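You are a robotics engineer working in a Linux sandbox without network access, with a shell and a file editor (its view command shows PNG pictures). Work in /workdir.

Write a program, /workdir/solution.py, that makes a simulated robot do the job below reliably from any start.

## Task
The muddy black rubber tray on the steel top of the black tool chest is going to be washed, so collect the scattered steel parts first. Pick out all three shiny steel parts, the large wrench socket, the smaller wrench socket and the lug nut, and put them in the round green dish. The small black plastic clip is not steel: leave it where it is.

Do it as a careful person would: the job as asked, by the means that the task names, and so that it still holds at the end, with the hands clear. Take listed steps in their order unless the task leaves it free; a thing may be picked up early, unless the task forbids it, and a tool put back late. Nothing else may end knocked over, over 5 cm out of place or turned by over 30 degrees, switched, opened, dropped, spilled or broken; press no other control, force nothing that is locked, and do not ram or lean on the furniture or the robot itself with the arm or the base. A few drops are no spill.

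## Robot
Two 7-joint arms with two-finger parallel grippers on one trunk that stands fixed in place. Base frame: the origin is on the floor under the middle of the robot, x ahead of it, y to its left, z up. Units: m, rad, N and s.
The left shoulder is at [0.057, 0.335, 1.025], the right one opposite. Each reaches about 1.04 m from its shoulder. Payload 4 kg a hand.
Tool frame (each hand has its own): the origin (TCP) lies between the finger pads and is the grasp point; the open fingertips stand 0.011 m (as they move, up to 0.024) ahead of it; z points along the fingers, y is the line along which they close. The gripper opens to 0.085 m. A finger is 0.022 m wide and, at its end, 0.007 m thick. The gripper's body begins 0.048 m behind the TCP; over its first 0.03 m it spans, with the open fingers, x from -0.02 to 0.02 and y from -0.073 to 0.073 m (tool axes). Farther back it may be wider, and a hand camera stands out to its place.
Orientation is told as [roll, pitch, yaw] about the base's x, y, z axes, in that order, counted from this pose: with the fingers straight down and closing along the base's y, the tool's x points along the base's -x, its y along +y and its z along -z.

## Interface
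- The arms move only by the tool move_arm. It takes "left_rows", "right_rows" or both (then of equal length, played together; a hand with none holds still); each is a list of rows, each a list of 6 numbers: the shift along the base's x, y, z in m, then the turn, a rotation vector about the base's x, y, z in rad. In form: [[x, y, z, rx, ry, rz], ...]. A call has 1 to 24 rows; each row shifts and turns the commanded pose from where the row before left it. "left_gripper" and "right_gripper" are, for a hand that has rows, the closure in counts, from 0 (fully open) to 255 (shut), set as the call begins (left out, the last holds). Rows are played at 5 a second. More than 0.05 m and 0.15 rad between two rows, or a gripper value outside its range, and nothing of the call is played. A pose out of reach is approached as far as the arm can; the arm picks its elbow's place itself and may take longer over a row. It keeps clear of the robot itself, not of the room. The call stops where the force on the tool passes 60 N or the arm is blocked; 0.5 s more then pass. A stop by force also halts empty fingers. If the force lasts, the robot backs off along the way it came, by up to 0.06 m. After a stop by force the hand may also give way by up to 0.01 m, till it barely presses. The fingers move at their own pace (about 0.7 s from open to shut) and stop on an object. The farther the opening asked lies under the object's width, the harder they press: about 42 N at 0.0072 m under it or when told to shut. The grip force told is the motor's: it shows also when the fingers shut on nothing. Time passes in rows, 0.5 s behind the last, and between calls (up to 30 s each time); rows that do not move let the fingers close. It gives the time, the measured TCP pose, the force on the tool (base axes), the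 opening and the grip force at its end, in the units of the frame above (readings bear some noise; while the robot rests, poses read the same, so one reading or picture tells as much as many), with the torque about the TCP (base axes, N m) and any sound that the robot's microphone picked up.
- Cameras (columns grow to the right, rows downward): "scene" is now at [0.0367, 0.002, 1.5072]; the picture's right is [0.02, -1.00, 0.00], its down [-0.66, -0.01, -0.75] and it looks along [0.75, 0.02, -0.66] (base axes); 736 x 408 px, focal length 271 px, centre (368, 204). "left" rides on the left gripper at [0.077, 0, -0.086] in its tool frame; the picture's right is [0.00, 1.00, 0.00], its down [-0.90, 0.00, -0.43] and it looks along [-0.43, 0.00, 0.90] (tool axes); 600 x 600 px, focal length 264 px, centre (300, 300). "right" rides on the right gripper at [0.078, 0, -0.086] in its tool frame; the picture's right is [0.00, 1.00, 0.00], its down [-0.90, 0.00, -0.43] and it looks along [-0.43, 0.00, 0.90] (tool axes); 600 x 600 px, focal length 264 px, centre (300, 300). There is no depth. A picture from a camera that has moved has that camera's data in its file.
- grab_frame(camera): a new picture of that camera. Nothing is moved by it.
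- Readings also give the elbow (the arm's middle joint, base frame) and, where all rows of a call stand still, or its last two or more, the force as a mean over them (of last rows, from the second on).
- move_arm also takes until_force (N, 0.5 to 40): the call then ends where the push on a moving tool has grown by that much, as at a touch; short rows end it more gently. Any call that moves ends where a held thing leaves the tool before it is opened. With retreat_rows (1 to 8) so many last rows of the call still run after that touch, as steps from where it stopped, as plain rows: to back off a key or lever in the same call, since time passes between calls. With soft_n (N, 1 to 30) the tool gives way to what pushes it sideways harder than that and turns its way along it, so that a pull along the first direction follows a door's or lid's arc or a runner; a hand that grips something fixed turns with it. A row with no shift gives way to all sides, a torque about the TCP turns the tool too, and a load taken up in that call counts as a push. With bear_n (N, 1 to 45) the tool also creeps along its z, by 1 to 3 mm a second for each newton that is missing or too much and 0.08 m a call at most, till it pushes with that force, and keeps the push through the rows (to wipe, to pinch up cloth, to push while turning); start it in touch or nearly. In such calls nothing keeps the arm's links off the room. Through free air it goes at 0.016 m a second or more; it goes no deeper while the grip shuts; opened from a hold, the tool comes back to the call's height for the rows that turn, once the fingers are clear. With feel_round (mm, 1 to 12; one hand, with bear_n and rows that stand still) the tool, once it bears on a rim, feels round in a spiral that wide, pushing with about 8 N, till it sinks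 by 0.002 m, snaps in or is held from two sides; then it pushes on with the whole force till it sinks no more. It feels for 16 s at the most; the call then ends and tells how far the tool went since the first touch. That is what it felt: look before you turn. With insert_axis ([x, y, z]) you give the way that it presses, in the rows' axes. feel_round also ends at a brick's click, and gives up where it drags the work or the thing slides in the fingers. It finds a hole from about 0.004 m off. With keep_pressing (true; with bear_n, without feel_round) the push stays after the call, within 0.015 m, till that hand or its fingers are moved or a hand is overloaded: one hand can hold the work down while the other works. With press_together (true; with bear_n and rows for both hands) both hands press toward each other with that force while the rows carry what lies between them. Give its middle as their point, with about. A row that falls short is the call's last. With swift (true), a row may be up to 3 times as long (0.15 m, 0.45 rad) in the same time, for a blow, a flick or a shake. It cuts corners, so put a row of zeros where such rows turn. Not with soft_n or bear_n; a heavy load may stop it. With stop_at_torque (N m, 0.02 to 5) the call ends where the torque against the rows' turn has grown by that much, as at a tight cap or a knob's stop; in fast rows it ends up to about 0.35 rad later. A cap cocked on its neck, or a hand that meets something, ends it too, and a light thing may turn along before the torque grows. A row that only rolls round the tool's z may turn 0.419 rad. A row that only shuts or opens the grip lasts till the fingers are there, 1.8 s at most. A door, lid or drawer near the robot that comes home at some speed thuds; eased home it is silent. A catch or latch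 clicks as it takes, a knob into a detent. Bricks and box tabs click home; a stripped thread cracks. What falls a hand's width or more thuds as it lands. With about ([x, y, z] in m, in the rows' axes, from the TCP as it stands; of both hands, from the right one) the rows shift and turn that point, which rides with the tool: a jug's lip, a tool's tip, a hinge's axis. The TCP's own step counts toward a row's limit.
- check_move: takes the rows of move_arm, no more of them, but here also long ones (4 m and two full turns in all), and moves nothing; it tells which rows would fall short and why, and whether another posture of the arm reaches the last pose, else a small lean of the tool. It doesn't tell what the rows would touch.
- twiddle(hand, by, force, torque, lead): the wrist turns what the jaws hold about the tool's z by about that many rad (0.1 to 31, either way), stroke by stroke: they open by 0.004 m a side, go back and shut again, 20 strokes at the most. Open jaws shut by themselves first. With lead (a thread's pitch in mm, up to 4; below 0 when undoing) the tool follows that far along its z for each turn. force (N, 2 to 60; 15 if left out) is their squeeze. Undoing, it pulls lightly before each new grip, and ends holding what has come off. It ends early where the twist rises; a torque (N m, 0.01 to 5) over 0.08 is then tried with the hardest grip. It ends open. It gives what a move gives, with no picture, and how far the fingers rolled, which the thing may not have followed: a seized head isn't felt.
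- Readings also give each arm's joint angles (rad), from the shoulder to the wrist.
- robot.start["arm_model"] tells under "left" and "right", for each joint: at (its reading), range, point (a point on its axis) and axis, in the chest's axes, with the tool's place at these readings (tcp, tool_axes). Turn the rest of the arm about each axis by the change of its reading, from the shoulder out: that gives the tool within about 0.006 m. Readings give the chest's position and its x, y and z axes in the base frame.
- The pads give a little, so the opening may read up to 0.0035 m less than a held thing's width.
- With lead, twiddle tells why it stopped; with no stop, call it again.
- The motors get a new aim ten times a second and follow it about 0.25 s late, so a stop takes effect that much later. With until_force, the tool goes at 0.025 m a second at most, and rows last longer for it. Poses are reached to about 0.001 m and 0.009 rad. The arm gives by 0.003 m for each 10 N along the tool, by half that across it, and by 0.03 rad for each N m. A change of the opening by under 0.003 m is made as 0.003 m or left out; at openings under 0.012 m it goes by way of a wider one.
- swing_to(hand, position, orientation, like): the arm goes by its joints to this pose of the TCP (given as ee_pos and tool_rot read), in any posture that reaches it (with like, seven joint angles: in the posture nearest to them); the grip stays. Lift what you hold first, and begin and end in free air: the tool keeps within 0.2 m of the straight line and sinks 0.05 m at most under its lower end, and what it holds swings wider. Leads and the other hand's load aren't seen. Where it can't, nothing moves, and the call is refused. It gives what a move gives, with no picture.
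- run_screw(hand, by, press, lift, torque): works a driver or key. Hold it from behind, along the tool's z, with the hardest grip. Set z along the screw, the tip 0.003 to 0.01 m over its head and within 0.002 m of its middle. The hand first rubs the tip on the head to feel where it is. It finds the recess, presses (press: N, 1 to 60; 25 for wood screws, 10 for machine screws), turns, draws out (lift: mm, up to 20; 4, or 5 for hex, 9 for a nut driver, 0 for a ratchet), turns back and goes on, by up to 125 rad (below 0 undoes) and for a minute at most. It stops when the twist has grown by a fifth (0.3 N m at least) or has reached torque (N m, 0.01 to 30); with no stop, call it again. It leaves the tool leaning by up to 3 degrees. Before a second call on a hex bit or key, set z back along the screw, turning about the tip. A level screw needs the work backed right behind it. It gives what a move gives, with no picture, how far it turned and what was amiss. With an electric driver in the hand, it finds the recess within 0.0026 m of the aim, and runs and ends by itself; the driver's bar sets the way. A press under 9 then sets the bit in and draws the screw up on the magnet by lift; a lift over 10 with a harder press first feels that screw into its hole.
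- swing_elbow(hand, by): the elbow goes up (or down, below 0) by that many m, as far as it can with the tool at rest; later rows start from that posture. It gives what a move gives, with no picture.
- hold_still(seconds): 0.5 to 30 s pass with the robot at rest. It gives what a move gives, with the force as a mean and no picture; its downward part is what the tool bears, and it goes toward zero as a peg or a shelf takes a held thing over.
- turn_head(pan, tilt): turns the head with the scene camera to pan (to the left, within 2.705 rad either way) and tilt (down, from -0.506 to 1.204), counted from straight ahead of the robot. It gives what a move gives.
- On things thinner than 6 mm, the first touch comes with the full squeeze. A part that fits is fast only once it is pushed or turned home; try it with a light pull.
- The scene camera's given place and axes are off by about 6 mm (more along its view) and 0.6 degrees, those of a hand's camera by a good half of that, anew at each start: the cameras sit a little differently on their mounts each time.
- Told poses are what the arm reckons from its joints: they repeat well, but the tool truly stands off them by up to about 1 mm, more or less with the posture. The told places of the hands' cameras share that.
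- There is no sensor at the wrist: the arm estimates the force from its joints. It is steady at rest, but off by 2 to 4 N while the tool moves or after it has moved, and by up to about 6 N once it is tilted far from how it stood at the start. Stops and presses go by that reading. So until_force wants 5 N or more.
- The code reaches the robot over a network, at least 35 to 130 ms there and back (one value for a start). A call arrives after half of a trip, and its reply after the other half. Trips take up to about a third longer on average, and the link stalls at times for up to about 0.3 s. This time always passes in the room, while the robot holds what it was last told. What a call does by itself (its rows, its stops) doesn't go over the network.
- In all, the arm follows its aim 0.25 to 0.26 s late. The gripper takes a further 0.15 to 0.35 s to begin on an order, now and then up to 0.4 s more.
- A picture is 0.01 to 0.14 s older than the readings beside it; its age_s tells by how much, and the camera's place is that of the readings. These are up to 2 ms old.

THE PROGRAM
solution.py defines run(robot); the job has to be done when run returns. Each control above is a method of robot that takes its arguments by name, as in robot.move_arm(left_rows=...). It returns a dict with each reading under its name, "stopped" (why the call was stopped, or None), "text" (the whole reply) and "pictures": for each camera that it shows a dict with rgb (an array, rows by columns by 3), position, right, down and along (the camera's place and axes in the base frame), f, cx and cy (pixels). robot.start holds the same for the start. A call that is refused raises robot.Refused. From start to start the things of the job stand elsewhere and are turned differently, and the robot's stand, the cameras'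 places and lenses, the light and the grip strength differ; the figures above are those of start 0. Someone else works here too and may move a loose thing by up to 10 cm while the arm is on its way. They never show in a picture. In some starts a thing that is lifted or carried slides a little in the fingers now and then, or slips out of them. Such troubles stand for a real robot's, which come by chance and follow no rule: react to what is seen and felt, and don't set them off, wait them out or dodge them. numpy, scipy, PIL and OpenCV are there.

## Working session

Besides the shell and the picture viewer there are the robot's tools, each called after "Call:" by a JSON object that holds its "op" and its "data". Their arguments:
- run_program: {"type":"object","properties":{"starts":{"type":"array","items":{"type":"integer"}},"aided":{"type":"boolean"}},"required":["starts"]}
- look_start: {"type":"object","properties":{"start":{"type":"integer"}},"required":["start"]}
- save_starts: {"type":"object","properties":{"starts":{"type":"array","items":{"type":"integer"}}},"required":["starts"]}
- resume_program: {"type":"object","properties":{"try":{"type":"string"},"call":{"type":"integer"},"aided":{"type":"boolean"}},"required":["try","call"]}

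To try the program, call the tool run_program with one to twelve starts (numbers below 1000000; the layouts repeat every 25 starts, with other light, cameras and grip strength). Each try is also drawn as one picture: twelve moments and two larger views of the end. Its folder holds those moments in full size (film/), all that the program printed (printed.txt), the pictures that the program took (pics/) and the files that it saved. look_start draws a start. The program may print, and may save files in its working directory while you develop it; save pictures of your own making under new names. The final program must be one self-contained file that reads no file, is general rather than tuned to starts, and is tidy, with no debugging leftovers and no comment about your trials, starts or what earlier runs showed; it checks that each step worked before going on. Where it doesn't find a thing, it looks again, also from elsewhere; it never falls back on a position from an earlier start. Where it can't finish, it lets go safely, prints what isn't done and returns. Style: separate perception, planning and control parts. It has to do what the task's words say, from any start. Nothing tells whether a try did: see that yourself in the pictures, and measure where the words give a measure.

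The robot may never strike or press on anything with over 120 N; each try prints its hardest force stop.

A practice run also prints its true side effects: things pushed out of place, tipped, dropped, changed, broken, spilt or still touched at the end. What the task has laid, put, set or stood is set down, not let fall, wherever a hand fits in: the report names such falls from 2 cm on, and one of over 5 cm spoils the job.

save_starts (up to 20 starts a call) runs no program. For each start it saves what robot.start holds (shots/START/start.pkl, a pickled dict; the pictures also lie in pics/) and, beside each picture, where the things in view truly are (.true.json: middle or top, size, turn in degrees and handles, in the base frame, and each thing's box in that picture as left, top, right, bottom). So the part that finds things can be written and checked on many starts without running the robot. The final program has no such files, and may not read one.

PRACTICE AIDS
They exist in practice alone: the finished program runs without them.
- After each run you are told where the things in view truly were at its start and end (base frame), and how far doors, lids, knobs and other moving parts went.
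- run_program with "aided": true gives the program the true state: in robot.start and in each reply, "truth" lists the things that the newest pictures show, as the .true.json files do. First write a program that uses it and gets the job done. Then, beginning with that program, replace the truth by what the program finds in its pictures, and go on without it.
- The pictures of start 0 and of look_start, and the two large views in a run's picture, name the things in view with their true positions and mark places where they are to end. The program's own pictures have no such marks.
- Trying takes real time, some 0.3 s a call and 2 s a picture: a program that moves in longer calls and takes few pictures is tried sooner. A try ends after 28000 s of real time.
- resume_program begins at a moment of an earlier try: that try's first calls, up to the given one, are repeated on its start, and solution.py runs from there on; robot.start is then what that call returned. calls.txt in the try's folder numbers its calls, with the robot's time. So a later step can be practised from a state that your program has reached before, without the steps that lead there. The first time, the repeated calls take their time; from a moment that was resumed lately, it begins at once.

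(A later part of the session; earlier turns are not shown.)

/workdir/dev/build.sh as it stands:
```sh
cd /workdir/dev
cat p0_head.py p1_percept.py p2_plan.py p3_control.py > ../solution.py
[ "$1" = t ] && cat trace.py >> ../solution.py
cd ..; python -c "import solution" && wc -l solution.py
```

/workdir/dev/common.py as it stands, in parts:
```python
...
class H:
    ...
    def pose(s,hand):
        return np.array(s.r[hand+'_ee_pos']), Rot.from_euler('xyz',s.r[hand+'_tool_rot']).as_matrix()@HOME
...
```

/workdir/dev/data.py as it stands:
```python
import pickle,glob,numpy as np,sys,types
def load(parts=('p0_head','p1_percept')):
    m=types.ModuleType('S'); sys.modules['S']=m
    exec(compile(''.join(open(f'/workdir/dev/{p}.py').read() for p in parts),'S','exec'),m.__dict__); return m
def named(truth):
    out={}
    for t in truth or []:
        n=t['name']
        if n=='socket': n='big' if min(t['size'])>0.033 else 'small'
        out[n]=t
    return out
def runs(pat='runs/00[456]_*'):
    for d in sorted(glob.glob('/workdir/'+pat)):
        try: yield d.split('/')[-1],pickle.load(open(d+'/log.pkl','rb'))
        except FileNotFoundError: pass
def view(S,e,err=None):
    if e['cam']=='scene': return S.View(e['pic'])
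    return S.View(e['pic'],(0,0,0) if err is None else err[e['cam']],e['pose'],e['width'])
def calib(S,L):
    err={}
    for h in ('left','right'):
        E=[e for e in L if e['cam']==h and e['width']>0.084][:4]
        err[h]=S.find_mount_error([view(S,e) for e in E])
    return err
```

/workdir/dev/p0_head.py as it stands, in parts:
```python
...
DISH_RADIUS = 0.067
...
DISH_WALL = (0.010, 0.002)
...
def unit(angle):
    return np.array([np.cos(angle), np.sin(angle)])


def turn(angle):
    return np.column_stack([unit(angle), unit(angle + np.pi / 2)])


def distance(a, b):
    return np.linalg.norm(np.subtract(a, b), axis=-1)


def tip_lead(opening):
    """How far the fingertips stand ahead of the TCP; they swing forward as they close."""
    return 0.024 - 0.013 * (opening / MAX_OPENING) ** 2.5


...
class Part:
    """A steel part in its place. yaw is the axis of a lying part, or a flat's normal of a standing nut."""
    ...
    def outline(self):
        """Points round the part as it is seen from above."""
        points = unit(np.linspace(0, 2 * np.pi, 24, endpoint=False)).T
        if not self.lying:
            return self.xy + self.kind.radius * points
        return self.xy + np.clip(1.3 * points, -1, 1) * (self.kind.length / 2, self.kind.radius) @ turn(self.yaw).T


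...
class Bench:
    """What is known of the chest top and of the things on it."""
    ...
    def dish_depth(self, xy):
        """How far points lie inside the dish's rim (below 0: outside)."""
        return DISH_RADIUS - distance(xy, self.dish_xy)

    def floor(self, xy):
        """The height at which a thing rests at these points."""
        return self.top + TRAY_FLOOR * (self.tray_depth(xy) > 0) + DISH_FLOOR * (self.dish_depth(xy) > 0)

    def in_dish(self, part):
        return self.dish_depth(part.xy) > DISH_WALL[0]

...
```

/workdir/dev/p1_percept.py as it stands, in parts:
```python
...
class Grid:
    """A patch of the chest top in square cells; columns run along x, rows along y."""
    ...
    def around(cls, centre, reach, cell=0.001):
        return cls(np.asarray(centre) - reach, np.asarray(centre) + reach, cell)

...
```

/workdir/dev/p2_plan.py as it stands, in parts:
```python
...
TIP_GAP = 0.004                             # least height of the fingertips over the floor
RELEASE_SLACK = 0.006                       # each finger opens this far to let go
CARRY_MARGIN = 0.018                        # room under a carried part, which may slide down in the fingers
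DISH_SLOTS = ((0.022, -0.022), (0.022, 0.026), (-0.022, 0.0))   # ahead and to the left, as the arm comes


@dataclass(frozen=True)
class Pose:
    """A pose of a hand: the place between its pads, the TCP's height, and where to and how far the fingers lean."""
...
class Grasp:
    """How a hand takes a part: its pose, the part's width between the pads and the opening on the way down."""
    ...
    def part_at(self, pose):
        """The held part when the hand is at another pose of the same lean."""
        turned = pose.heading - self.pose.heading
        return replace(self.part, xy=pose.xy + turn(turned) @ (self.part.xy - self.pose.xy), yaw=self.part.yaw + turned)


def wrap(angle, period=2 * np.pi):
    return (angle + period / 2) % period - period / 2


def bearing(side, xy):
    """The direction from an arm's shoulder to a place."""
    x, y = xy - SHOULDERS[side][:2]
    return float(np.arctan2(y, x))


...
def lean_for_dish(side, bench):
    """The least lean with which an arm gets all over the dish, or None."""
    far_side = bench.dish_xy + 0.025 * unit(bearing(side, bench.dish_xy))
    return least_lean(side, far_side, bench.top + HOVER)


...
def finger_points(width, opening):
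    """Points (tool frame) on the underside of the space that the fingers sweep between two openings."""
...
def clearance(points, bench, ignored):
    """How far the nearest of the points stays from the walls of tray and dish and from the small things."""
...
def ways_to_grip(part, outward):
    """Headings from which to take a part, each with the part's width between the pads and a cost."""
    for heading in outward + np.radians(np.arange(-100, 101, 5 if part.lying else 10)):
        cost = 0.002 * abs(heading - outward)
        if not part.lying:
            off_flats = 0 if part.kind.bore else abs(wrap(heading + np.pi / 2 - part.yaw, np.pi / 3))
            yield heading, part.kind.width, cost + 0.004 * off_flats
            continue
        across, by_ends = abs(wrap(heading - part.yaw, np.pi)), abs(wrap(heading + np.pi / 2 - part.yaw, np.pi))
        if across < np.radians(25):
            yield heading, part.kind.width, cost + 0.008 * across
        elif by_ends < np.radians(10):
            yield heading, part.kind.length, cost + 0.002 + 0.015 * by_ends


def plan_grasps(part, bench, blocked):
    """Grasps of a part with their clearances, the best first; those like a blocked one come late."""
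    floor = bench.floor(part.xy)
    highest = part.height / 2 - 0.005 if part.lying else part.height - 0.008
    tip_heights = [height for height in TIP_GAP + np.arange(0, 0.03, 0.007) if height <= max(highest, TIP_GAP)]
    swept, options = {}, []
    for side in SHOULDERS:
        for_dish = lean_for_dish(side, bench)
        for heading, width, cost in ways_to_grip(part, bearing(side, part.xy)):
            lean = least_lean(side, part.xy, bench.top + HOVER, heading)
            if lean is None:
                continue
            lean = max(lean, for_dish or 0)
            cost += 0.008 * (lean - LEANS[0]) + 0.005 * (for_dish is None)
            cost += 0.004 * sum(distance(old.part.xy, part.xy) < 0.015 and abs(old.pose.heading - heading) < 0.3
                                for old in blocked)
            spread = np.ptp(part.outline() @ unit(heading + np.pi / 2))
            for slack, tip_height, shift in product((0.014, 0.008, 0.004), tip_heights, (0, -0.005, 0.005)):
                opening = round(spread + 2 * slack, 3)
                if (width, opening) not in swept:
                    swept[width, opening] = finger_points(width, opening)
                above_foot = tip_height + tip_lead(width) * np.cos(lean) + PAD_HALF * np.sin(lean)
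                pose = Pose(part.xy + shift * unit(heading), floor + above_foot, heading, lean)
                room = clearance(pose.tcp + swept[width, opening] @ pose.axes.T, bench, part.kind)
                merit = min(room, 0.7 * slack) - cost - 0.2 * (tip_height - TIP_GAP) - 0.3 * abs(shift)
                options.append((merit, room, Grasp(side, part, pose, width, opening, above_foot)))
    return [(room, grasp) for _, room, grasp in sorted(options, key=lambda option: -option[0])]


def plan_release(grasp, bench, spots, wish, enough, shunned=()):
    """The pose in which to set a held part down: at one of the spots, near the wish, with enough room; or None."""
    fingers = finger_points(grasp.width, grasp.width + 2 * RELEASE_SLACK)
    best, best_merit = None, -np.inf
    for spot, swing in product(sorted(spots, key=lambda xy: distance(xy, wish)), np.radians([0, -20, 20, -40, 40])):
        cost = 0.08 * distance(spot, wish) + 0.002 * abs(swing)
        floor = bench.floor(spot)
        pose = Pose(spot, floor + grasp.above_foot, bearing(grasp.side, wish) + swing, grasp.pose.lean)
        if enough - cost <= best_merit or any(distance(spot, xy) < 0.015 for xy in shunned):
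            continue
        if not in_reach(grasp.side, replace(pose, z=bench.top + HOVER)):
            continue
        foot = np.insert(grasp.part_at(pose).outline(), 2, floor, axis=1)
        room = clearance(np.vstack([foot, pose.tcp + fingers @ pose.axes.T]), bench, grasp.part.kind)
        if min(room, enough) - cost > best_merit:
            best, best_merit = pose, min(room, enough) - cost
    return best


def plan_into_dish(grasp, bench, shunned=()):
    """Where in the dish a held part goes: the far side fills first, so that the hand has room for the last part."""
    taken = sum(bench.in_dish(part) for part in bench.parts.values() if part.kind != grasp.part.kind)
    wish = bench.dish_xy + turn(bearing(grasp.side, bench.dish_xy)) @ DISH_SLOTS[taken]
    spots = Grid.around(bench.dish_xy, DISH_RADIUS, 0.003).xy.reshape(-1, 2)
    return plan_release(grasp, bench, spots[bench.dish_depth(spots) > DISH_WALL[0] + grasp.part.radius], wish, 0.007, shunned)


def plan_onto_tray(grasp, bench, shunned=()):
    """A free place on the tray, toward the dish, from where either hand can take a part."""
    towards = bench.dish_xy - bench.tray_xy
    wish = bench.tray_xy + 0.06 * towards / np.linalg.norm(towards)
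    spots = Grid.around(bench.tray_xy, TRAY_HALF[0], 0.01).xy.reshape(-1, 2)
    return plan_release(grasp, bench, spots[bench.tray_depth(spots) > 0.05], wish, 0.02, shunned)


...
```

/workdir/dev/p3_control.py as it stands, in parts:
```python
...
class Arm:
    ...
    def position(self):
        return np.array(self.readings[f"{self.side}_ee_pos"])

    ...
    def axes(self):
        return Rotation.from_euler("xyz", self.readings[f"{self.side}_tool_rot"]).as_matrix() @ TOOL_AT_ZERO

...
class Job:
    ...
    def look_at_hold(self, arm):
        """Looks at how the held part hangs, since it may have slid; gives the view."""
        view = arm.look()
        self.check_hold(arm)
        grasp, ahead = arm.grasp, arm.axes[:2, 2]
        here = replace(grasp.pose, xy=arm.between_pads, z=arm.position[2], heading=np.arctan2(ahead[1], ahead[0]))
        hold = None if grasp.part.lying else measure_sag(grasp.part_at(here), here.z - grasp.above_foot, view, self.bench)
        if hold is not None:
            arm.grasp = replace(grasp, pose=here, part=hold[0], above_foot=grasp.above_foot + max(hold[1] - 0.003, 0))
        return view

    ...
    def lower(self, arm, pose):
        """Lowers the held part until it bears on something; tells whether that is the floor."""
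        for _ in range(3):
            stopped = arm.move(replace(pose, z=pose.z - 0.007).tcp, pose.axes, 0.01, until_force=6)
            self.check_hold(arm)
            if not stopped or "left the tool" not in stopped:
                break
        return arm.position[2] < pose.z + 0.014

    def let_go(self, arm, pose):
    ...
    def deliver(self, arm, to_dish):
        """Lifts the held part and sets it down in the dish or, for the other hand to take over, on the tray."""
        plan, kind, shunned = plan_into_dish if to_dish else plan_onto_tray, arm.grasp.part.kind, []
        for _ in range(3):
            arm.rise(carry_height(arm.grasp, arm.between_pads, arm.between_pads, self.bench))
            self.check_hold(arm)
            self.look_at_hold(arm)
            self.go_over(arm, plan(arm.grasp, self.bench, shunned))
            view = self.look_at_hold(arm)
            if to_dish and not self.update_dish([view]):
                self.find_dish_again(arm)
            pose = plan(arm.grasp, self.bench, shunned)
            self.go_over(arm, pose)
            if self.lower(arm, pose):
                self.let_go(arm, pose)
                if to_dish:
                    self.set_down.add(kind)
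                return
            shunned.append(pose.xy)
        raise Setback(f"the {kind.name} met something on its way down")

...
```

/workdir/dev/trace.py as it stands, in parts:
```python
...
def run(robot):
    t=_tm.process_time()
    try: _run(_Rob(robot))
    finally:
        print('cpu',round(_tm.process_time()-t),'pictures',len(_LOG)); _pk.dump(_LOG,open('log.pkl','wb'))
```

View /tmp/sheet.png

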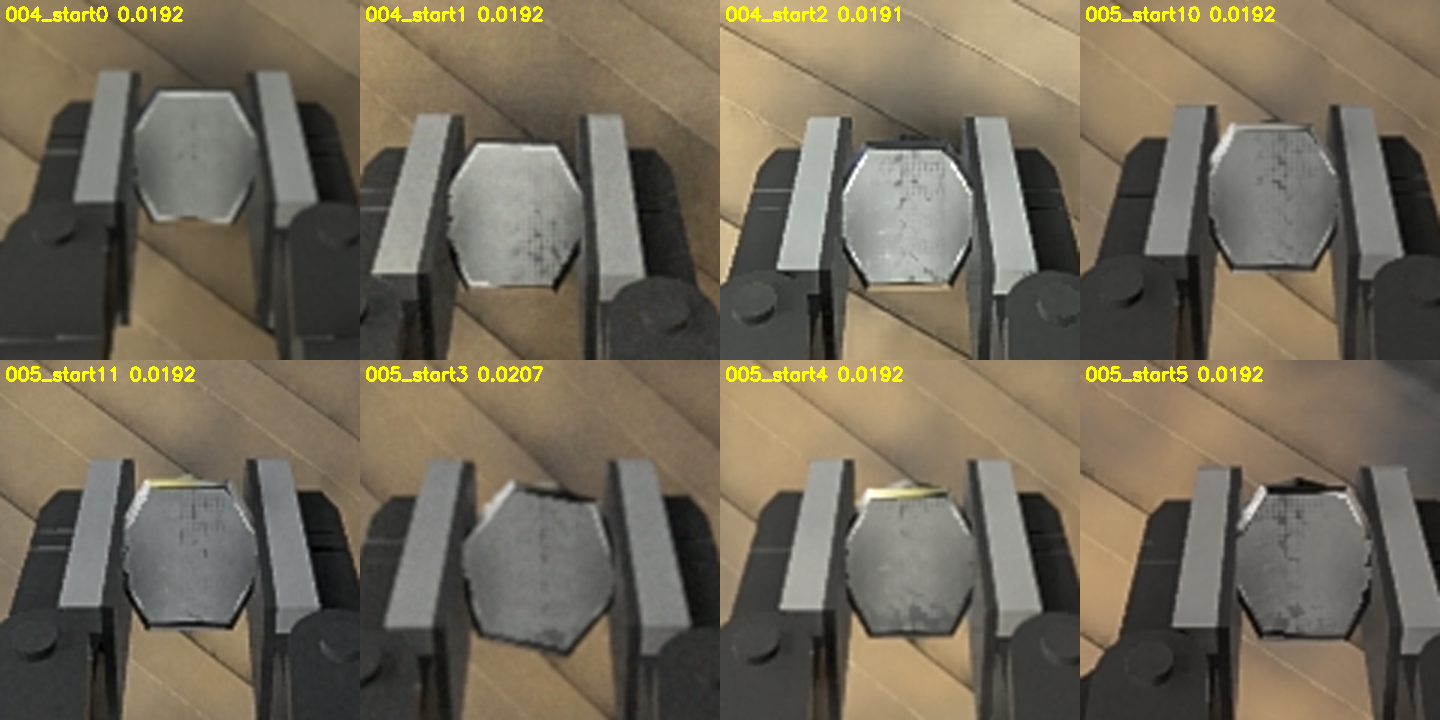

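```bash
cd /workdir/dev; python - <<'EOF'
import re
def sub(f,a,b):
    s=open(f).read(); assert s.count(a)==1,(f,a,s.count(a)); open(f,'w').write(s.replace(a,b))
P='p2_plan.py'
sub(P,'''RELEASE_SLACK = 0.006                       # each finger opens this far to let go
''','''GRIP_OVERLAP = 0.027                        # the fingertips go this far below a standing part's top
RELEASE_SLACK = 0.005                       # each finger opens this far to let go
''')
sub(P,'''DISH_SLOTS = ((0.022, -0.022), (0.022, 0.026), (-0.022, 0.0))   # ahead and to the left, as the arm comes
''','')
sub(P,"far_side = bench.dish_xy + 0.025 * unit(","far_side = bench.dish_xy + 0.04 * unit(")
sub(P,'''            off_flats = 0 if part.kind.bore else abs(wrap(heading + np.pi / 2 - part.yaw, np.pi / 3))
            yield heading, part.kind.width, cost + 0.004 * off_flats
''','''            askew = 0 if part.kind.bore else abs(wrap(heading - part.yaw, np.pi / 3))
            yield heading, part.kind.width, cost + 0.004 * askew
''')
sub(P,'''    highest = part.height / 2 - 0.005 if part.lying else part.height - 0.008
    tip_heights = [height for height in TIP_GAP + np.arange(0, 0.03, 0.007) if height <= max(highest, TIP_GAP)]
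''','''    lowest, highest = (TIP_GAP, part.height / 2 - 0.005) if part.lying else (part.height - GRIP_OVERLAP, part.height - 0.008)
    tip_heights = np.arange(lowest, max(highest, lowest) + 0.001, 0.006)
''')
sub(P,"0.2 * (tip_height - TIP_GAP)","0.2 * (tip_height - lowest)")
sub(P,'''        foot = np.insert(grasp.part_at(pose).outline(), 2, floor, axis=1)
        room = clearance(np.vstack([foot, pose.tcp + fingers @ pose.axes.T]), bench, grasp.part.kind)
''','''        part = grasp.part_at(pose)
        foot = np.insert(np.vstack([part.outline(), (part.outline() + part.xy) / 2, part.xy]), 2, floor, axis=1)
        for_foot = clearance(foot, bench, part.kind)
        room = min(for_foot, 3 * for_foot, clearance(pose.tcp + fingers @ pose.axes.T, bench, part.kind))
''')
sub(P,'''    taken = sum(bench.in_dish(part) for part in bench.parts.values() if part.kind != grasp.part.kind)
    wish = bench.dish_xy + turn(bearing(grasp.side, bench.dish_xy)) @ DISH_SLOTS[taken]
    spots = Grid.around(bench.dish_xy, DISH_RADIUS, 0.003).xy.reshape(-1, 2)
    return plan_release(grasp, bench, spots[bench.dish_depth(spots) > DISH_WALL[0] + grasp.part.radius], wish, 0.007, shunned)
''','''    last = sum(bench.in_dish(part) for part in bench.parts.values() if part.kind != grasp.part.kind) == 2
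    wish = bench.dish_xy + (0 if last else DISH_RADIUS) * unit(bearing(grasp.side, bench.dish_xy))
    spots = Grid.around(bench.dish_xy, DISH_RADIUS, 0.002).xy.reshape(-1, 2)
    spots = spots[bench.dish_depth(spots) > DISH_WALL[0] + grasp.part.radius]
    return plan_release(grasp, bench, spots, wish, 0.008 if last else 0.0045, shunned)
''')
C='p3_control.py'
sub(C,"above_foot=grasp.above_foot + max(hold[1] - 0.003, 0))","above_foot=grasp.above_foot + hold[1])")
sub(C,'''replace(pose, z=pose.z - 0.007).tcp''','''replace(pose, z=pose.z - 0.010).tcp''')
sub(C,'''        return arm.position[2] < pose.z + 0.014
''','''        if arm.position[2] > pose.z + 0.008:
            self.look_at_hold(arm)
        return arm.position[2] - arm.grasp.above_foot < self.bench.floor(pose.xy) + 0.014
''')
EOF
cat > pack.py <<'EOF'
from data import *
from itertools import product
import time
S=load(('p0_head','p1_percept','p2_plan'))
K={'L':S.LARGE_SOCKET,'S':S.SMALL_SOCKET,'N':S.LUG_NUT}
for order,ly,lean in [('SNL','',35),('SNL','',45),('SNL','',50),('SNL','S',40),('SNL','N',40),('SNL','L',40),('SNL','SN',40),('SNL','SL',40),('NLS','',40),('SLN','',40),('NLS','S',40),('SLN','N',40)]:
    b=S.Bench(tray_xy=np.array([.65,.12]),tray_yaw=1.57,dish_xy=np.array([.76,-.3])); o=[]; t=time.time(); lean=np.radians(lean)
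    for k in order:
        kind=K[k]; part=S.Part(kind,np.array([.6,0]),k in ly,0.5)
        tip=S.TIP_GAP if part.lying else kind.length-S.GRIP_OVERLAP
        af=tip+S.tip_lead(kind.width)*np.cos(lean)+S.PAD_HALF*np.sin(lean)
        g=S.Grasp('right',part,S.Pose(part.xy,1.05,0.5,lean),kind.width,0.06,af)
        p=S.plan_into_dish(g,b); q=g.part_at(p)
        foot=np.insert(q.outline(),2,b.top+S.DISH_FLOOR,axis=1)
        o.append(f"{k}{np.round(1e3*(p.xy-b.dish_xy))} h{np.degrees(p.heading):.0f} foot {1e3*S.clearance(foot,b,kind):.1f} fing {1e3*S.clearance(p.tcp+S.finger_points(kind.width,kind.width+.01)@p.axes.T,b,kind):.1f}")
        b.parts[kind]=q
    print(order,ly,round(np.degrees(lean)),' | '.join(o),f'{time.time()-t:.1f}s')
EOF
python pack.py
```

```text
SNL  35 S[37.  3.] h3 foot 6.4 fing 4.6 | N[5. 3.] h3 foot 7.5 fing 4.6 | L[-29.  -1.] h3 foot 5.0 fing 5.4 4.2s
SNL  45 S[37.  3.] h3 foot 6.4 fing 5.3 | N[5. 1.] h3 foot 7.6 fing 4.9 | L[-29.  -1.] h3 foot 4.6 fing 5.0 4.5s
SNL  50 S[37.  3.] h3 foot 6.4 fing 5.6 | N[5. 1.] h3 foot 7.6 fing 4.9 | L[-27.  -5.] h3 foot 3.2 fing 3.2 4.4s
SNL S 40 S[33.  1.] h3 foot 4.6 fing 6.9 | N[-7.  3.] h3 foot 9.2 fing 4.6 | L[-33. -15.] h23 foot 2.3 fing 2.7 4.8s
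SNL N 40 S[37.  3.] h3 foot 6.4 fing 4.9 | N[3. 3.] h3 foot 4.5 fing 6.1 | L[-35.  -1.] h3 foot 3.5 fing 2.9 3.9s
SNL L 40 S[37.  3.] h3 foot 6.4 fing 4.9 | N[5. 1.] h3 foot 7.6 fing 5.0 | L[-27.  -1.] h3 foot 1.1 fing 0.1 3.3s
SNL SN 40 S[33.  1.] h3 foot 4.6 fing 6.9 | N[-9.  3.] h3 foot 5.9 fing 4.7 | L[-17. -31.] h43 foot 0.0 fing -0.1 4.1s
SNL SL 40 S[33.  1.] h3 foot 4.6 fing 6.9 | N[-7.  3.] h3 foot 9.2 fing 4.6 | L[-23. -23.] h43 foot -1.4 fing -0.6 3.8s
NLS  40 N[37.  3.] h3 foot 8.9 fing 4.6 | L[  7. -13.] h3 foot 4.5 fing 5.1 | S[-21.  15.] h-37 foot 7.6 fing 5.9 4.3s
SLN  40 S[37.  3.] h3 foot 6.4 fing 4.9 | L[ 3. 17.] h3 foot 5.1 fing 4.8 | N[ -5. -27.] h3 foot 15.3 fing 1.0 5.2s
NLS S 40 N[37.  3.] h3 foot 8.9 fing 4.6 | L[  7. -13.] h3 foot 4.5 fing 5.1 | S[-29.   3.] h3 foot 0.4 fing -0.1 4.0s
SLN N 40 S[37.  3.] h3 foot 6.4 fing 4.9 | L[ 3. 17.] h3 foot 5.1 fing 4.8 | N[ -5. -27.] h3 foot 14.0 fing 0.3 4.8s
```

```bash
cd /workdir/dev; cat > pack2.py <<'EOF'
from data import *
from itertools import product
import time
S=load(('p0_head','p1_percept','p2_plan'))
K={'L':S.LARGE_SOCKET,'S':S.SMALL_SOCKET,'N':S.LUG_NUT}
from multiprocessing import Pool
def job(a):
  order,angs,en=a; res=[]
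  for ly,lean in [('',35),('',45),('',50),('S',40),('N',40),('L',40),('SN',40),('SL',40)]:
    b=S.Bench(tray_xy=np.array([.65,.12]),tray_yaw=1.57,dish_xy=np.array([.76,-.3])); o=[]; lean=np.radians(lean); ft=[];fg=[]
    for i,k in enumerate(order):
        kind=K[k]; part=S.Part(kind,np.array([.6,0]),k in ly,0.5)
        tip=S.TIP_GAP if part.lying else kind.length-S.GRIP_OVERLAP
        af=tip+S.tip_lead(kind.width)*np.cos(lean)+S.PAD_HALF*np.sin(lean)
        g=S.Grasp('right',part,S.Pose(part.xy,1.05,0.5,lean),kind.width,0.06,af)
        spots=S.Grid.around(b.dish_xy,0.067,0.003).xy.reshape(-1,2); spots=spots[b.dish_depth(spots)>0.01+part.radius]
        wish=b.dish_xy+(0.067*S.unit(S.bearing('right',b.dish_xy)+np.radians(angs[i])) if i<2 else 0)
        p=S.plan_release(g,b,spots,wish,en if i<2 else 0.008); q=g.part_at(p)
        foot=np.insert(q.outline(),2,b.top+S.DISH_FLOOR,axis=1)
        ft.append(1e3*S.clearance(foot,b,kind)); fg.append(1e3*S.clearance(p.tcp+S.finger_points(kind.width,kind.width+.01)@p.axes.T,b,kind))
        b.parts[kind]=q
    res.append(f"{ly or round(np.degrees(lean))}:{min(ft):.1f}/{min(fg):.1f}")
  return order,angs,en,' '.join(res)
with Pool(2) as p:
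    for r in p.imap(job,list(product(('SNL','NSL'),((0,0),(-35,50),(-20,70),(-50,40)),(0.003,0.004)))): print(*r,flush=True)
EOF
OMP_NUM_THREADS=1 python pack2.py
```

```text
SNL (0, 0) 0.003 35:5.5/3.0 45:4.2/4.3 50:3.8/3.2 S:3.0/2.9 N:3.5/3.0 L:1.9/0.3 SN:0.1/0.3 SL:-1.6/-5.8
SNL (0, 0) 0.004 35:5.5/4.2 45:4.2/4.3 50:3.8/3.2 S:3.0/2.9 N:3.1/3.4 L:2.2/-0.1 SN:0.3/-0.5 SL:-1.6/-5.8
SNL (-35, 50) 0.003 35:10.0/3.3 45:10.4/2.4 50:7.3/3.1 S:4.4/2.9 N:7.0/2.9 L:5.1/2.9 SN:4.4/2.9 SL:4.4/0.4
SNL (-35, 50) 0.004 35:11.8/4.0 45:10.0/2.8 50:5.1/3.2 S:5.8/3.0 N:8.4/4.2 L:3.7/2.9 SN:5.8/3.0 SL:1.7/0.4
SNL (-20, 70) 0.003 35:7.8/3.0 45:7.8/2.8 50:5.3/3.1 S:4.0/2.2 N:7.0/3.0 L:3.7/3.3 SN:4.0/2.5 SL:1.7/0.9
SNL (-20, 70) 0.004 35:8.3/3.6 45:5.5/3.8 50:7.8/3.4 S:4.0/4.1 N:8.3/3.8 L:3.7/3.4 SN:4.0/3.8 SL:2.5/0.4
SNL (-50, 40) 0.003 35:12.3/3.6 45:8.3/2.6 50:8.8/3.1 S:5.5/3.0 N:8.8/3.9 L:1.1/1.2 SN:5.5/3.0 SL:4.6/0.4
SNL (-50, 40) 0.004 35:11.1/4.2 45:8.3/2.6 50:7.3/1.5 S:7.9/1.4 N:8.4/3.9 L:2.9/1.2 SN:7.9/1.3 SL:1.4/0.4
NSL (0, 0) 0.003 35:3.2/3.6 45:3.2/3.4 50:3.2/3.2 S:1.6/1.4 N:5.1/3.0 L:2.2/0.3 SN:-0.4/-1.2 SL:-1.8/-1.3
NSL (0, 0) 0.004 35:4.7/3.9 45:4.7/4.3 50:4.3/3.2 S:3.6/2.9 N:4.2/4.7 L:-0.0/-0.1 SN:-0.4/-1.2 SL:0.5/-1.0
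NSL (-35, 50) 0.003 35:12.9/2.9 45:9.0/3.0 50:9.0/3.0 S:6.4/2.9 N:6.1/3.0 L:1.6/2.9 SN:6.1/3.0 SL:1.4/0.4
NSL (-35, 50) 0.004 35:10.0/4.3 45:9.0/4.8 50:7.1/3.6 S:8.6/3.8 N:6.0/4.0 L:1.2/0.9 SN:0.5/-0.5 SL:1.3/0.4
NSL (-20, 70) 0.003 35:10.3/3.1 45:9.0/2.9 50:4.4/3.1 S:8.6/3.5 N:4.0/3.2 L:1.8/0.9 SN:3.1/2.9 SL:1.3/0.4
NSL (-20, 70) 0.004 35:10.0/4.3 45:8.0/3.7 50:7.1/3.6 S:4.3/3.4 N:4.7/4.2 L:1.2/0.9 SN:3.1/2.9 SL:0.5/-0.5
NSL (-50, 40) 0.003 35:11.3/3.1 45:9.0/3.4 50:9.0/2.9 S:7.6/3.2 N:6.9/3.2 L:3.1/1.2 SN:6.9/3.2 SL:2.2/0.4
NSL (-50, 40) 0.004 35:11.3/4.6 45:13.2/3.4 50:7.1/3.6 S:8.6/3.8 N:6.7/4.2 L:1.9/0.9 SN:1.8/1.7 SL:0.3/0.3
```

```bash
cd /workdir/dev; python - <<'EOF'
def sub(f,a,b):
    s=open(f).read(); assert s.count(a)==1,(f,a,s.count(a)); open(f,'w').write(s.replace(a,b))
P='p2_plan.py'
s=open(P).read()
i=s.index('    last = sum(bench.in_dish(part)'); j=s.index('def plan_onto_tray')
s=s[:i]+'''    taken = sum(bench.in_dish(part) for part in bench.parts.values() if part.kind != grasp.part.kind)
    wish, enough = DISH_SLOTS[taken]
    wish = bench.dish_xy + turn(bearing(grasp.side, bench.dish_xy)) @ wish
    spots = Grid.around(bench.dish_xy, DISH_RADIUS, 0.003).xy.reshape(-1, 2)
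    spots = spots[bench.dish_depth(spots) > DISH_WALL[0] + grasp.part.radius]
    return plan_release(grasp, bench, spots, wish, enough, shunned)


'''+s[j:]
open(P,'w').write(s)
sub(P,'''which may slide down in the fingers
''','''which may slide down in the fingers

# For the first, second and last part: where in the dish it tends (ahead, to the left) and the room that is enough.
DISH_SLOTS = (((0.060, -0.030), 0.004), ((0.035, 0.057), 0.004), ((-0.010, 0.0), 0.008))
''')
sub(P,"far_side = bench.dish_xy + 0.04 * unit(","far_side = bench.dish_xy + 0.033 * unit(")
sub(P,"bearing(grasp.side, wish) + swing","bearing(grasp.side, spot) + swing")
EOF
python pack.py; sh build.sh t
```

```text
SNL  35 S[35. -4.] h2 foot 8.3 fing 4.3 | N[ 8. 29.] h25 foot 15.9 fing 4.3 | L[-25.  -1.] h3 foot 13.5 fing 8.4 0.6s
SNL  45 S[ 32. -10.] h2 foot 10.0 fing 4.3 | N[14. 29.] h25 foot 13.8 fing 2.6 | L[-10.  -4.] h23 foot 10.7 fing 6.6 0.9s
SNL  50 S[ 32. -10.] h2 foot 10.0 fing 4.6 | N[ 5. 29.] h45 foot 16.6 fing 3.4 | L[-13.  -4.] h23 foot 8.1 fing 3.3 1.8s
SNL S 40 S[ 29. -10.] h2 foot 5.7 fing 4.5 | N[-4. 29.] h45 foot 16.8 fing 3.7 | L[-25. -10.] h22 foot 11.7 fing 7.0 1.4s
SNL N 40 S[35. -4.] h2 foot 8.3 fing 4.7 | N[ 8. 29.] h25 foot 9.4 fing 3.8 | L[-16.  -7.] h22 foot 8.4 fing 8.1 0.5s
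SNL L 40 S[35. -4.] h2 foot 8.3 fing 4.7 | N[ 8. 29.] h25 foot 15.9 fing 4.4 | L[-7. -7.] h42 foot 3.8 fing 3.4 1.5s
SNL SN 40 S[ 29. -10.] h2 foot 5.7 fing 4.5 | N[-4. 29.] h45 foot 10.4 fing 3.7 | L[-25. -10.] h22 foot 9.4 fing 6.8 1.4s
SNL SL 40 S[ 29. -10.] h2 foot 5.7 fing 4.5 | N[-4. 29.] h45 foot 16.8 fing 3.7 | L[-16. -13.] h22 foot 3.1 fing 0.4 1.8s
NLS  40 N[ 32. -10.] h2 foot 12.5 fing 4.3 | L[-1. 20.] h4 foot 15.1 fing 4.4 | S[-22. -16.] h42 foot 9.7 fing 5.4 2.0s
SLN  40 S[35. -4.] h2 foot 8.3 fing 4.7 | L[-1. 20.] h4 foot 11.3 fing 4.4 | N[-10. -25.] h1 foot 16.4 fing 1.1 2.2s
NLS S 40 N[ 32. -10.] h2 foot 12.5 fing 4.3 | L[-1. 20.] h4 foot 15.1 fing 4.4 | S[-25. -13.] h22 foot 1.4 fing -0.0 1.7s
SLN N 40 S[35. -4.] h2 foot 8.3 fing 4.7 | L[-1. 20.] h4 foot 11.3 fing 4.4 | N[  2. -25.] h1 foot 7.8 fing 0.4 1.9s
1282 solution.py
```

```bash
cd /workdir/dev; python - <<'EOF'
def sub(f,a,b):
    s=open(f).read(); assert s.count(a)==1,(f,a,s.count(a)); open(f,'w').write(s.replace(a,b))
C='p3_control.py'
sub(C,"            if self.lower(arm, pose):","            if distance(arm.between_pads, pose.xy) < 0.005 and self.lower(arm, pose):")
# trace to a file instead of stdout, to keep replies short
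s=open('trace.py').read()
s=s.replace("_LOG=[]\n","_LOG=[]\n_F=[]\n_print=print\ndef print(*a):\n    t=' '.join(map(str,a)); _F.append(t)\n    if t.startswith(('Look','Stop','Not','All','cpu')): _print(t)\n")
s=s.replace("_pk.dump(_LOG,open('log.pkl','wb'))","_pk.dump(_LOG,open('log.pkl','wb')); open('trace.txt','w').write('\\n'.join(_F)+'\\n')")
open('trace.py','w').write(s)
EOF
sh build.sh t; df -h /workdir | tail -1; du -sh /workdir/runs
```

```text
1287 solution.py
/dev/vda        252G  3.3G   78G   5% /
1.6G	/workdir/runs
```

Call:
{"op": "run_program", "data": {"starts": [27,28,29,30,31,32,33,34], "aided": true}}

```text
start 27: the program ran to its end; ended at 187 s after 150 calls; force stops 0; side effects: none; picture: runs/009_start27/film.png
truly, at the start (base frame, m): socket middle [0.665, 0.114, 1.043], turned -90.0 degrees; detergent dish middle [0.719, -0.34, 1.031], turned 2.0 degrees; socket middle [0.585, -0.116, 1.041], turned -90.0 degrees; lug nut middle [0.675, -0.006, 1.039], turned -90.0 degrees; chest lock knob middle [0.429, -0.085, 0.947], turned to 0.0 degrees (shut 0.0, open 90.0); chest key middle [0.52, -0.309, 1.02], turned -90.0 degrees; trim clip middle [0.565, 0.034, 1.032], turned -90.0 degrees; molded floor liner middle [0.625, -0.006, 1.03], turned -90.0 degrees
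truly, at the end (base frame, m): socket middle [0.701, -0.342, 1.04], turned -116.0 degrees; detergent dish middle [0.719, -0.34, 1.031], turned 2.0 degrees; socket middle [0.753, -0.351, 1.038], turned -109.0 degrees; lug nut middle [0.728, -0.311, 1.036], turned -78.0 degrees; chest key middle [0.52, -0.309, 1.02], turned -90.0 degrees; foam cannon head middle [0.6, 0.779, 0.966], turned -90.0 degrees
truly, parts that move: chest lock knob turns from 0 (shut) to 90 (open) degrees: 0 at the start, 0 to 0 on the way, 0 at the end; wide top chest drawer slides from 0 (shut) to 464 (open) mm: 0 at the start, 0 to 0 on the way, 0 at the end; tablet power key slides from 0 (shut) to 3 (open) mm: -0 at the start, -0 to -0 on the way, -0 at the end; tablet screen turns from 0 (shut) to 115 (open) degrees: 110.1 at the start, 110.1 to 110.1 on the way, 110.1 at the end; first right chest drawer slides from 0 (shut) to 464 (open) mm: 0 at the start, 0 to 0 on the way, 0 at the end; first left chest drawer slides from 0 (shut) to 464 (open) mm: 0 at the start, 0 to 0 on the way, 0 at the end
Looking again: the large socket slipped from the fingers.
All three steel parts are in the dish.
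cpu 13 pictures 38

start 28: the program ran to its end; ended at 189 s after 149 calls; force stops 0; side effects: none; picture: runs/009_start28/film.png
truly, at the start (base frame, m): socket middle [0.615, 0.303, 1.043], turned -90.0 degrees; detergent dish middle [0.563, -0.395, 1.031], turned 156.0 degrees; socket middle [0.535, 0.073, 1.041], turned -90.0 degrees; lug nut middle [0.625, 0.183, 1.039], turned -90.0 degrees; chest key middle [0.47, -0.259, 1.02], turned -90.0 degrees; chest lock knob middle [0.379, -0.035, 0.947], turned to 0.0 degrees (shut 0.0, open 90.0); trim clip middle [0.515, 0.223, 1.032], turned -90.0 degrees; molded floor liner middle [0.575, 0.183, 1.03], turned -90.0 degrees; foam cannon head middle [0.55, 0.829, 0.966], turned -90.0 degrees
truly, at the end (base frame, m): socket middle [0.541, -0.395, 1.04], turned -125.0 degrees; detergent dish middle [0.563, -0.395, 1.031], turned 156.0 degrees; socket middle [0.596, -0.408, 1.038], turned -139.0 degrees; lug nut middle [0.57, -0.367, 1.036], turned -124.0 degrees; chest key middle [0.47, -0.259, 1.02], turned -90.0 degrees; trim clip middle [0.515, 0.223, 1.032], turned -90.0 degrees; foam cannon head middle [0.55, 0.829, 0.966], turned -90.0 degrees
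truly, parts that move: chest lock knob turns from 0 (shut) to 90 (open) degrees: 0 at the start, 0 to 0 on the way, 0 at the end; wide top chest drawer slides from 0 (shut) to 464 (open) mm: 0 at the start, 0 to 0 on the way, 0 at the end; tablet power key slides from 0 (shut) to 3 (open) mm: -0 at the start, -0 to -0 on the way, -0 at the end; tablet screen turns from 0 (shut) to 115 (open) degrees: 110.1 at the start, 110.1 to 110.1 on the way, 110.1 at the end; first left chest drawer slides from 0 (shut) to 464 (open) mm: 0 at the start, 0 to 0 on the way, 0 at the end; first right chest drawer slides from 0 (shut) to 464 (open) mm: 0 at the start, 0 to 0 on the way, 0 at the end
Looking again: the large socket is not under the hand.
All three steel parts are in the dish.
cpu 13 pictures 39

start 29: the program ran to its end; ended at 191 s after 154 calls; force stops 0; side effects: none; picture: runs/009_start29/film.png
truly, at the start (base frame, m): socket middle [0.612, 0.19, 1.043], turned -90.0 degrees; detergent dish middle [0.777, -0.375, 1.031], turned 140.0 degrees; socket middle [0.532, -0.04, 1.041], turned -90.0 degrees; lug nut middle [0.622, 0.07, 1.039], turned -90.0 degrees; trim clip middle [0.512, 0.11, 1.032], turned -90.0 degrees; molded floor liner middle [0.572, 0.07, 1.03], turned -90.0 degrees; chest key middle [0.52, -0.309, 1.02], turned -90.0 degrees; chest lock knob middle [0.429, -0.085, 0.947], turned to 0.0 degrees (shut 0.0, open 90.0)
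truly, at the end (base frame, m): socket middle [0.756, -0.372, 1.04], turned -138.0 degrees; detergent dish middle [0.777, -0.375, 1.031], turned 140.0 degrees; socket middle [0.809, -0.391, 1.038], turned 131.0 degrees; lug nut middle [0.792, -0.352, 1.036], turned -102.0 degrees; chest key middle [0.52, -0.309, 1.02], turned -90.0 degrees; foam cannon head middle [0.6, 0.779, 0.966], turned -90.0 degrees
truly, parts that move: chest lock knob turns from 0 (shut) to 90 (open) degrees: 0 at the start, 0 to 0 on the way, 0 at the end; wide top chest drawer slides from 0 (shut) to 464 (open) mm: 0 at the start, 0 to 0 on the way, 0 at the end; tablet power key slides from 0 (shut) to 3 (open) mm: -0 at the start, -0 to -0 on the way, -0 at the end; tablet screen turns from 0 (shut) to 115 (open) degrees: 110.1 at the start, 110.1 to 110.1 on the way, 110.1 at the end; first right chest drawer slides from 0 (shut) to 464 (open) mm: 0 at the start, 0 to 0 on the way, 0 at the end; first left chest drawer slides from 0 (shut) to 464 (open) mm: 0 at the start, 0 to 0 on the way, 0 at the end
Looking again: the smaller socket slipped from the fingers.
All three steel parts are in the dish.
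cpu 13 pictures 39

start 30: the program ran to its end; ended at 155 s after 123 calls; force stops 0; side effects: none; picture: runs/009_start30/film.png
truly, at the start (base frame, m): socket middle [0.674, 0.24, 1.043], turned -90.0 degrees; detergent dish middle [0.753, -0.201, 1.031], turned 127.0 degrees; socket middle [0.594, 0.01, 1.041], turned -90.0 degrees; lug nut middle [0.684, 0.12, 1.039], turned -90.0 degrees; chest key middle [0.47, -0.259, 1.02], turned -90.0 degrees; chest lock knob middle [0.379, -0.035, 0.947], turned to 0.0 degrees (shut 0.0, open 90.0); trim clip middle [0.574, 0.16, 1.032], turned -90.0 degrees; molded floor liner middle [0.634, 0.12, 1.03], turned -90.0 degrees; foam cannon head middle [0.55, 0.829, 0.966], turned -90.0 degrees
truly, at the end (base frame, m): socket middle [0.737, -0.206, 1.04], turned -103.0 degrees; detergent dish middle [0.753, -0.201, 1.031], turned 127.0 degrees; socket middle [0.789, -0.2, 1.038], turned -113.0 degrees; lug nut middle [0.756, -0.168, 1.036], turned -109.0 degrees; chest key middle [0.47, -0.259, 1.02], turned -90.0 degrees; foam cannon head middle [0.55, 0.829, 0.966], turned -90.0 degrees
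truly, parts that move: chest lock knob turns from 0 (shut) to 90 (open) degrees: 0 at the start, 0 to 0 on the way, 0 at the end; tablet power key slides from 0 (shut) to 3 (open) mm: -0 at the start, -0 to -0 on the way, -0 at the end; wide top chest drawer slides from 0 (shut) to 464 (open) mm: 0 at the start, 0 to 0 on the way, 0 at the end; tablet screen turns from 0 (shut) to 115 (open) degrees: 110.1 at the start, 110.1 to 110.1 on the way, 110.1 at the end; first left chest drawer slides from 0 (shut) to 464 (open) mm: 0 at the start, 0 to 0 on the way, 0 at the end
All three steel parts are in the dish.
cpu 11 pictures 31

start 31: the program ran to its end; ended at 188 s after 148 calls; force stops 0; side effects: none; picture: runs/009_start31/film.png
truly, at the start (base frame, m): socket middle [0.665, 0.157, 1.043], turned -90.0 degrees; detergent dish middle [0.734, -0.332, 1.031], turned -43.0 degrees; socket middle [0.585, -0.073, 1.041], turned -90.0 degrees; lug nut middle [0.675, 0.037, 1.039], turned -90.0 degrees; chest lock knob middle [0.429, -0.085, 0.947], turned to 0.0 degrees (shut 0.0, open 90.0); chest key middle [0.52, -0.309, 1.02], turned -90.0 degrees; trim clip middle [0.565, 0.077, 1.032], turned -90.0 degrees; molded floor liner middle [0.625, 0.037, 1.03], turned -90.0 degrees
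truly, at the end (base frame, m): socket middle [0.709, -0.334, 1.04], turned -131.0 degrees; detergent dish middle [0.734, -0.332, 1.031], turned -43.0 degrees; socket middle [0.767, -0.344, 1.038], turned -116.0 degrees; lug nut middle [0.744, -0.305, 1.036], turned -115.0 degrees; chest key middle [0.52, -0.309, 1.02], turned -90.0 degrees; foam cannon head middle [0.6, 0.779, 0.966], turned -90.0 degrees
truly, parts that move: chest lock knob turns from 0 (shut) to 90 (open) degrees: 0 at the start, 0 to 0 on the way, 0 at the end; wide top chest drawer slides from 0 (shut) to 464 (open) mm: 0 at the start, 0 to 0 on the way, 0 at the end; tablet power key slides from 0 (shut) to 3 (open) mm: -0 at the start, -0 to -0 on the way, -0 at the end; tablet screen turns from 0 (shut) to 115 (open) degrees: 110.1 at the start, 110.1 to 110.1 on the way, 110.1 at the end; first right chest drawer slides from 0 (shut) to 464 (open) mm: 0 at the start, 0 to 0 on the way, 0 at the end; first left chest drawer slides from 0 (shut) to 464 (open) mm: 0 at the start, 0 to 0 on the way, 0 at the end
Looking again: the lug nut is not under the hand.
All three steel parts are in the dish.
cpu 13 pictures 39

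start 32: the program ran to its end; ended at 175 s after 126 calls; force stops 0; side effects: none; picture: runs/009_start32/film.png
truly, at the start (base frame, m): socket middle [0.665, 0.222, 1.043], turned -90.0 degrees; detergent dish middle [0.715, -0.369, 1.031], turned 179.0 degrees; socket middle [0.585, -0.008, 1.041], turned -90.0 degrees; lug nut middle [0.675, 0.102, 1.039], turned -90.0 degrees; chest lock knob middle [0.429, -0.085, 0.947], turned to 0.0 degrees (shut 0.0, open 90.0); chest key middle [0.52, -0.309, 1.02], turned -90.0 degrees; trim clip middle [0.565, 0.142, 1.032], turned -90.0 degrees; molded floor liner middle [0.625, 0.102, 1.03], turned -90.0 degrees
truly, at the end (base frame, m): socket middle [0.692, -0.375, 1.04], turned -116.0 degrees; detergent dish middle [0.715, -0.369, 1.031], turned 179.0 degrees; socket middle [0.751, -0.375, 1.038], turned -131.0 degrees; lug nut middle [0.719, -0.342, 1.036], turned -121.0 degrees; chest key middle [0.52, -0.309, 1.02], turned -90.0 degrees; foam cannon head middle [0.6, 0.779, 0.966], turned -90.0 degrees
truly, parts that move: chest lock knob turns from 0 (shut) to 90 (open) degrees: 0 at the start, 0 to 0 on the way, 0 at the end; wide top chest drawer slides from 0 (shut) to 464 (open) mm: 0 at the start, 0 to 0 on the way, 0 at the end; tablet power key slides from 0 (shut) to 3 (open) mm: -0 at the start, -0 to -0 on the way, -0 at the end; tablet screen turns from 0 (shut) to 115 (open) degrees: 110.1 at the start, 110.1 to 110.1 on the way, 110.1 at the end; first right chest drawer slides from 0 (shut) to 464 (open) mm: 0 at the start, 0 to 0 on the way, 0 at the end; first left chest drawer slides from 0 (shut) to 464 (open) mm: 0 at the start, 0 to 0 on the way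, 0 at the end
All three steel parts are in the dish.
cpu 12 pictures 32

start 33: the program ran to its end; ended at 187 s after 129 calls; force stops 0; side effects: none; picture: runs/009_start33/film.png
truly, at the start (base frame, m): socket middle [0.786, 0.24, 1.043], turned -90.0 degrees; detergent dish middle [0.783, -0.307, 1.031], turned -123.0 degrees; socket middle [0.706, 0.01, 1.041], turned -90.0 degrees; lug nut middle [0.796, 0.12, 1.039], turned -90.0 degrees; chest lock knob middle [0.479, -0.035, 0.947], turned to 0.0 degrees (shut 0.0, open 90.0); chest key middle [0.57, -0.259, 1.02], turned -90.0 degrees; trim clip middle [0.686, 0.16, 1.032], turned -90.0 degrees
truly, at the end (base frame, m): socket middle [0.777, -0.312, 1.04], turned -91.0 degrees; detergent dish middle [0.783, -0.307, 1.031], turned -123.0 degrees; socket middle [0.818, -0.31, 1.038], turned -113.0 degrees; lug nut middle [0.788, -0.279, 1.036], turned -96.0 degrees; chest key middle [0.57, -0.259, 1.02], turned -90.0 degrees
truly, parts that move: chest lock knob turns from 0 (shut) to 90 (open) degrees: 0 at the start, 0 to 0 on the way, 0 at the end; wide top chest drawer slides from 0 (shut) to 464 (open) mm: 0 at the start, 0 to 0 on the way, 0 at the end; tablet power key slides from 0 (shut) to 3 (open) mm: -0 at the start, -0 to -0 on the way, -0 at the end; tablet screen turns from 0 (shut) to 115 (open) degrees: 110.1 at the start, 110.1 to 110.1 on the way, 110.1 at the end; first right chest drawer slides from 0 (shut) to 464 (open) mm: 0 at the start, 0 to 0 on the way, 0 at the end; first left chest drawer slides from 0 (shut) to 464 (open) mm: 0 at the start, 0 to 0 on the way, 0 at the end
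All three steel parts are in the dish.
cpu 14 pictures 32

start 34: the program ran to its end; ended at 161 s after 125 calls; force stops 0; side effects: none; picture: runs/009_start34/film.png
truly, at the start (base frame, m): socket middle [0.615, 0.152, 1.043], turned -90.0 degrees; detergent dish middle [0.619, -0.295, 1.031], turned -55.0 degrees; socket middle [0.535, -0.078, 1.041], turned -90.0 degrees; lug nut middle [0.625, 0.032, 1.039], turned -90.0 degrees; chest lock knob middle [0.379, -0.085, 0.947], turned to 0.0 degrees (shut 0.0, open 90.0); chest key middle [0.47, -0.309, 1.02], turned -90.0 degrees; trim clip middle [0.515, 0.072, 1.032], turned -90.0 degrees; molded floor liner middle [0.575, 0.032, 1.03], turned -90.0 degrees; foam cannon head middle [0.55, 0.779, 0.966], turned -90.0 degrees
truly, at the end (base frame, m): socket middle [0.6, -0.306, 1.04], turned -108.0 degrees; detergent dish middle [0.619, -0.295, 1.031], turned -55.0 degrees; socket middle [0.654, -0.3, 1.038], turned -115.0 degrees; lug nut middle [0.622, -0.267, 1.036], turned -113.0 degrees; chest key middle [0.47, -0.309, 1.02], turned -90.0 degrees; foam cannon head middle [0.55, 0.779, 0.966], turned -90.0 degrees
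truly, parts that move: chest lock knob turns from 0 (shut) to 90 (open) degrees: 0 at the start, 0 to 0 on the way, 0 at the end; wide top chest drawer slides from 0 (shut) to 464 (open) mm: 0 at the start, 0 to 0 on the way, 0 at the end; tablet power key slides from 0 (shut) to 3 (open) mm: -0 at the start, -0 to -0 on the way, -0 at the end; tablet screen turns from 0 (shut) to 115 (open) degrees: 110.1 at the start, 110.1 to 110.1 on the way, 110.1 at the end; first right chest drawer slides from 0 (shut) to 464 (open) mm: 0 at the start, 0 to 0 on the way, 0 at the end; first left chest drawer slides from 0 (shut) to 464 (open) mm: 0 at the start, 0 to 0 on the way, 0 at the end
All three steel parts are in the dish.
cpu 12 pictures 32
```

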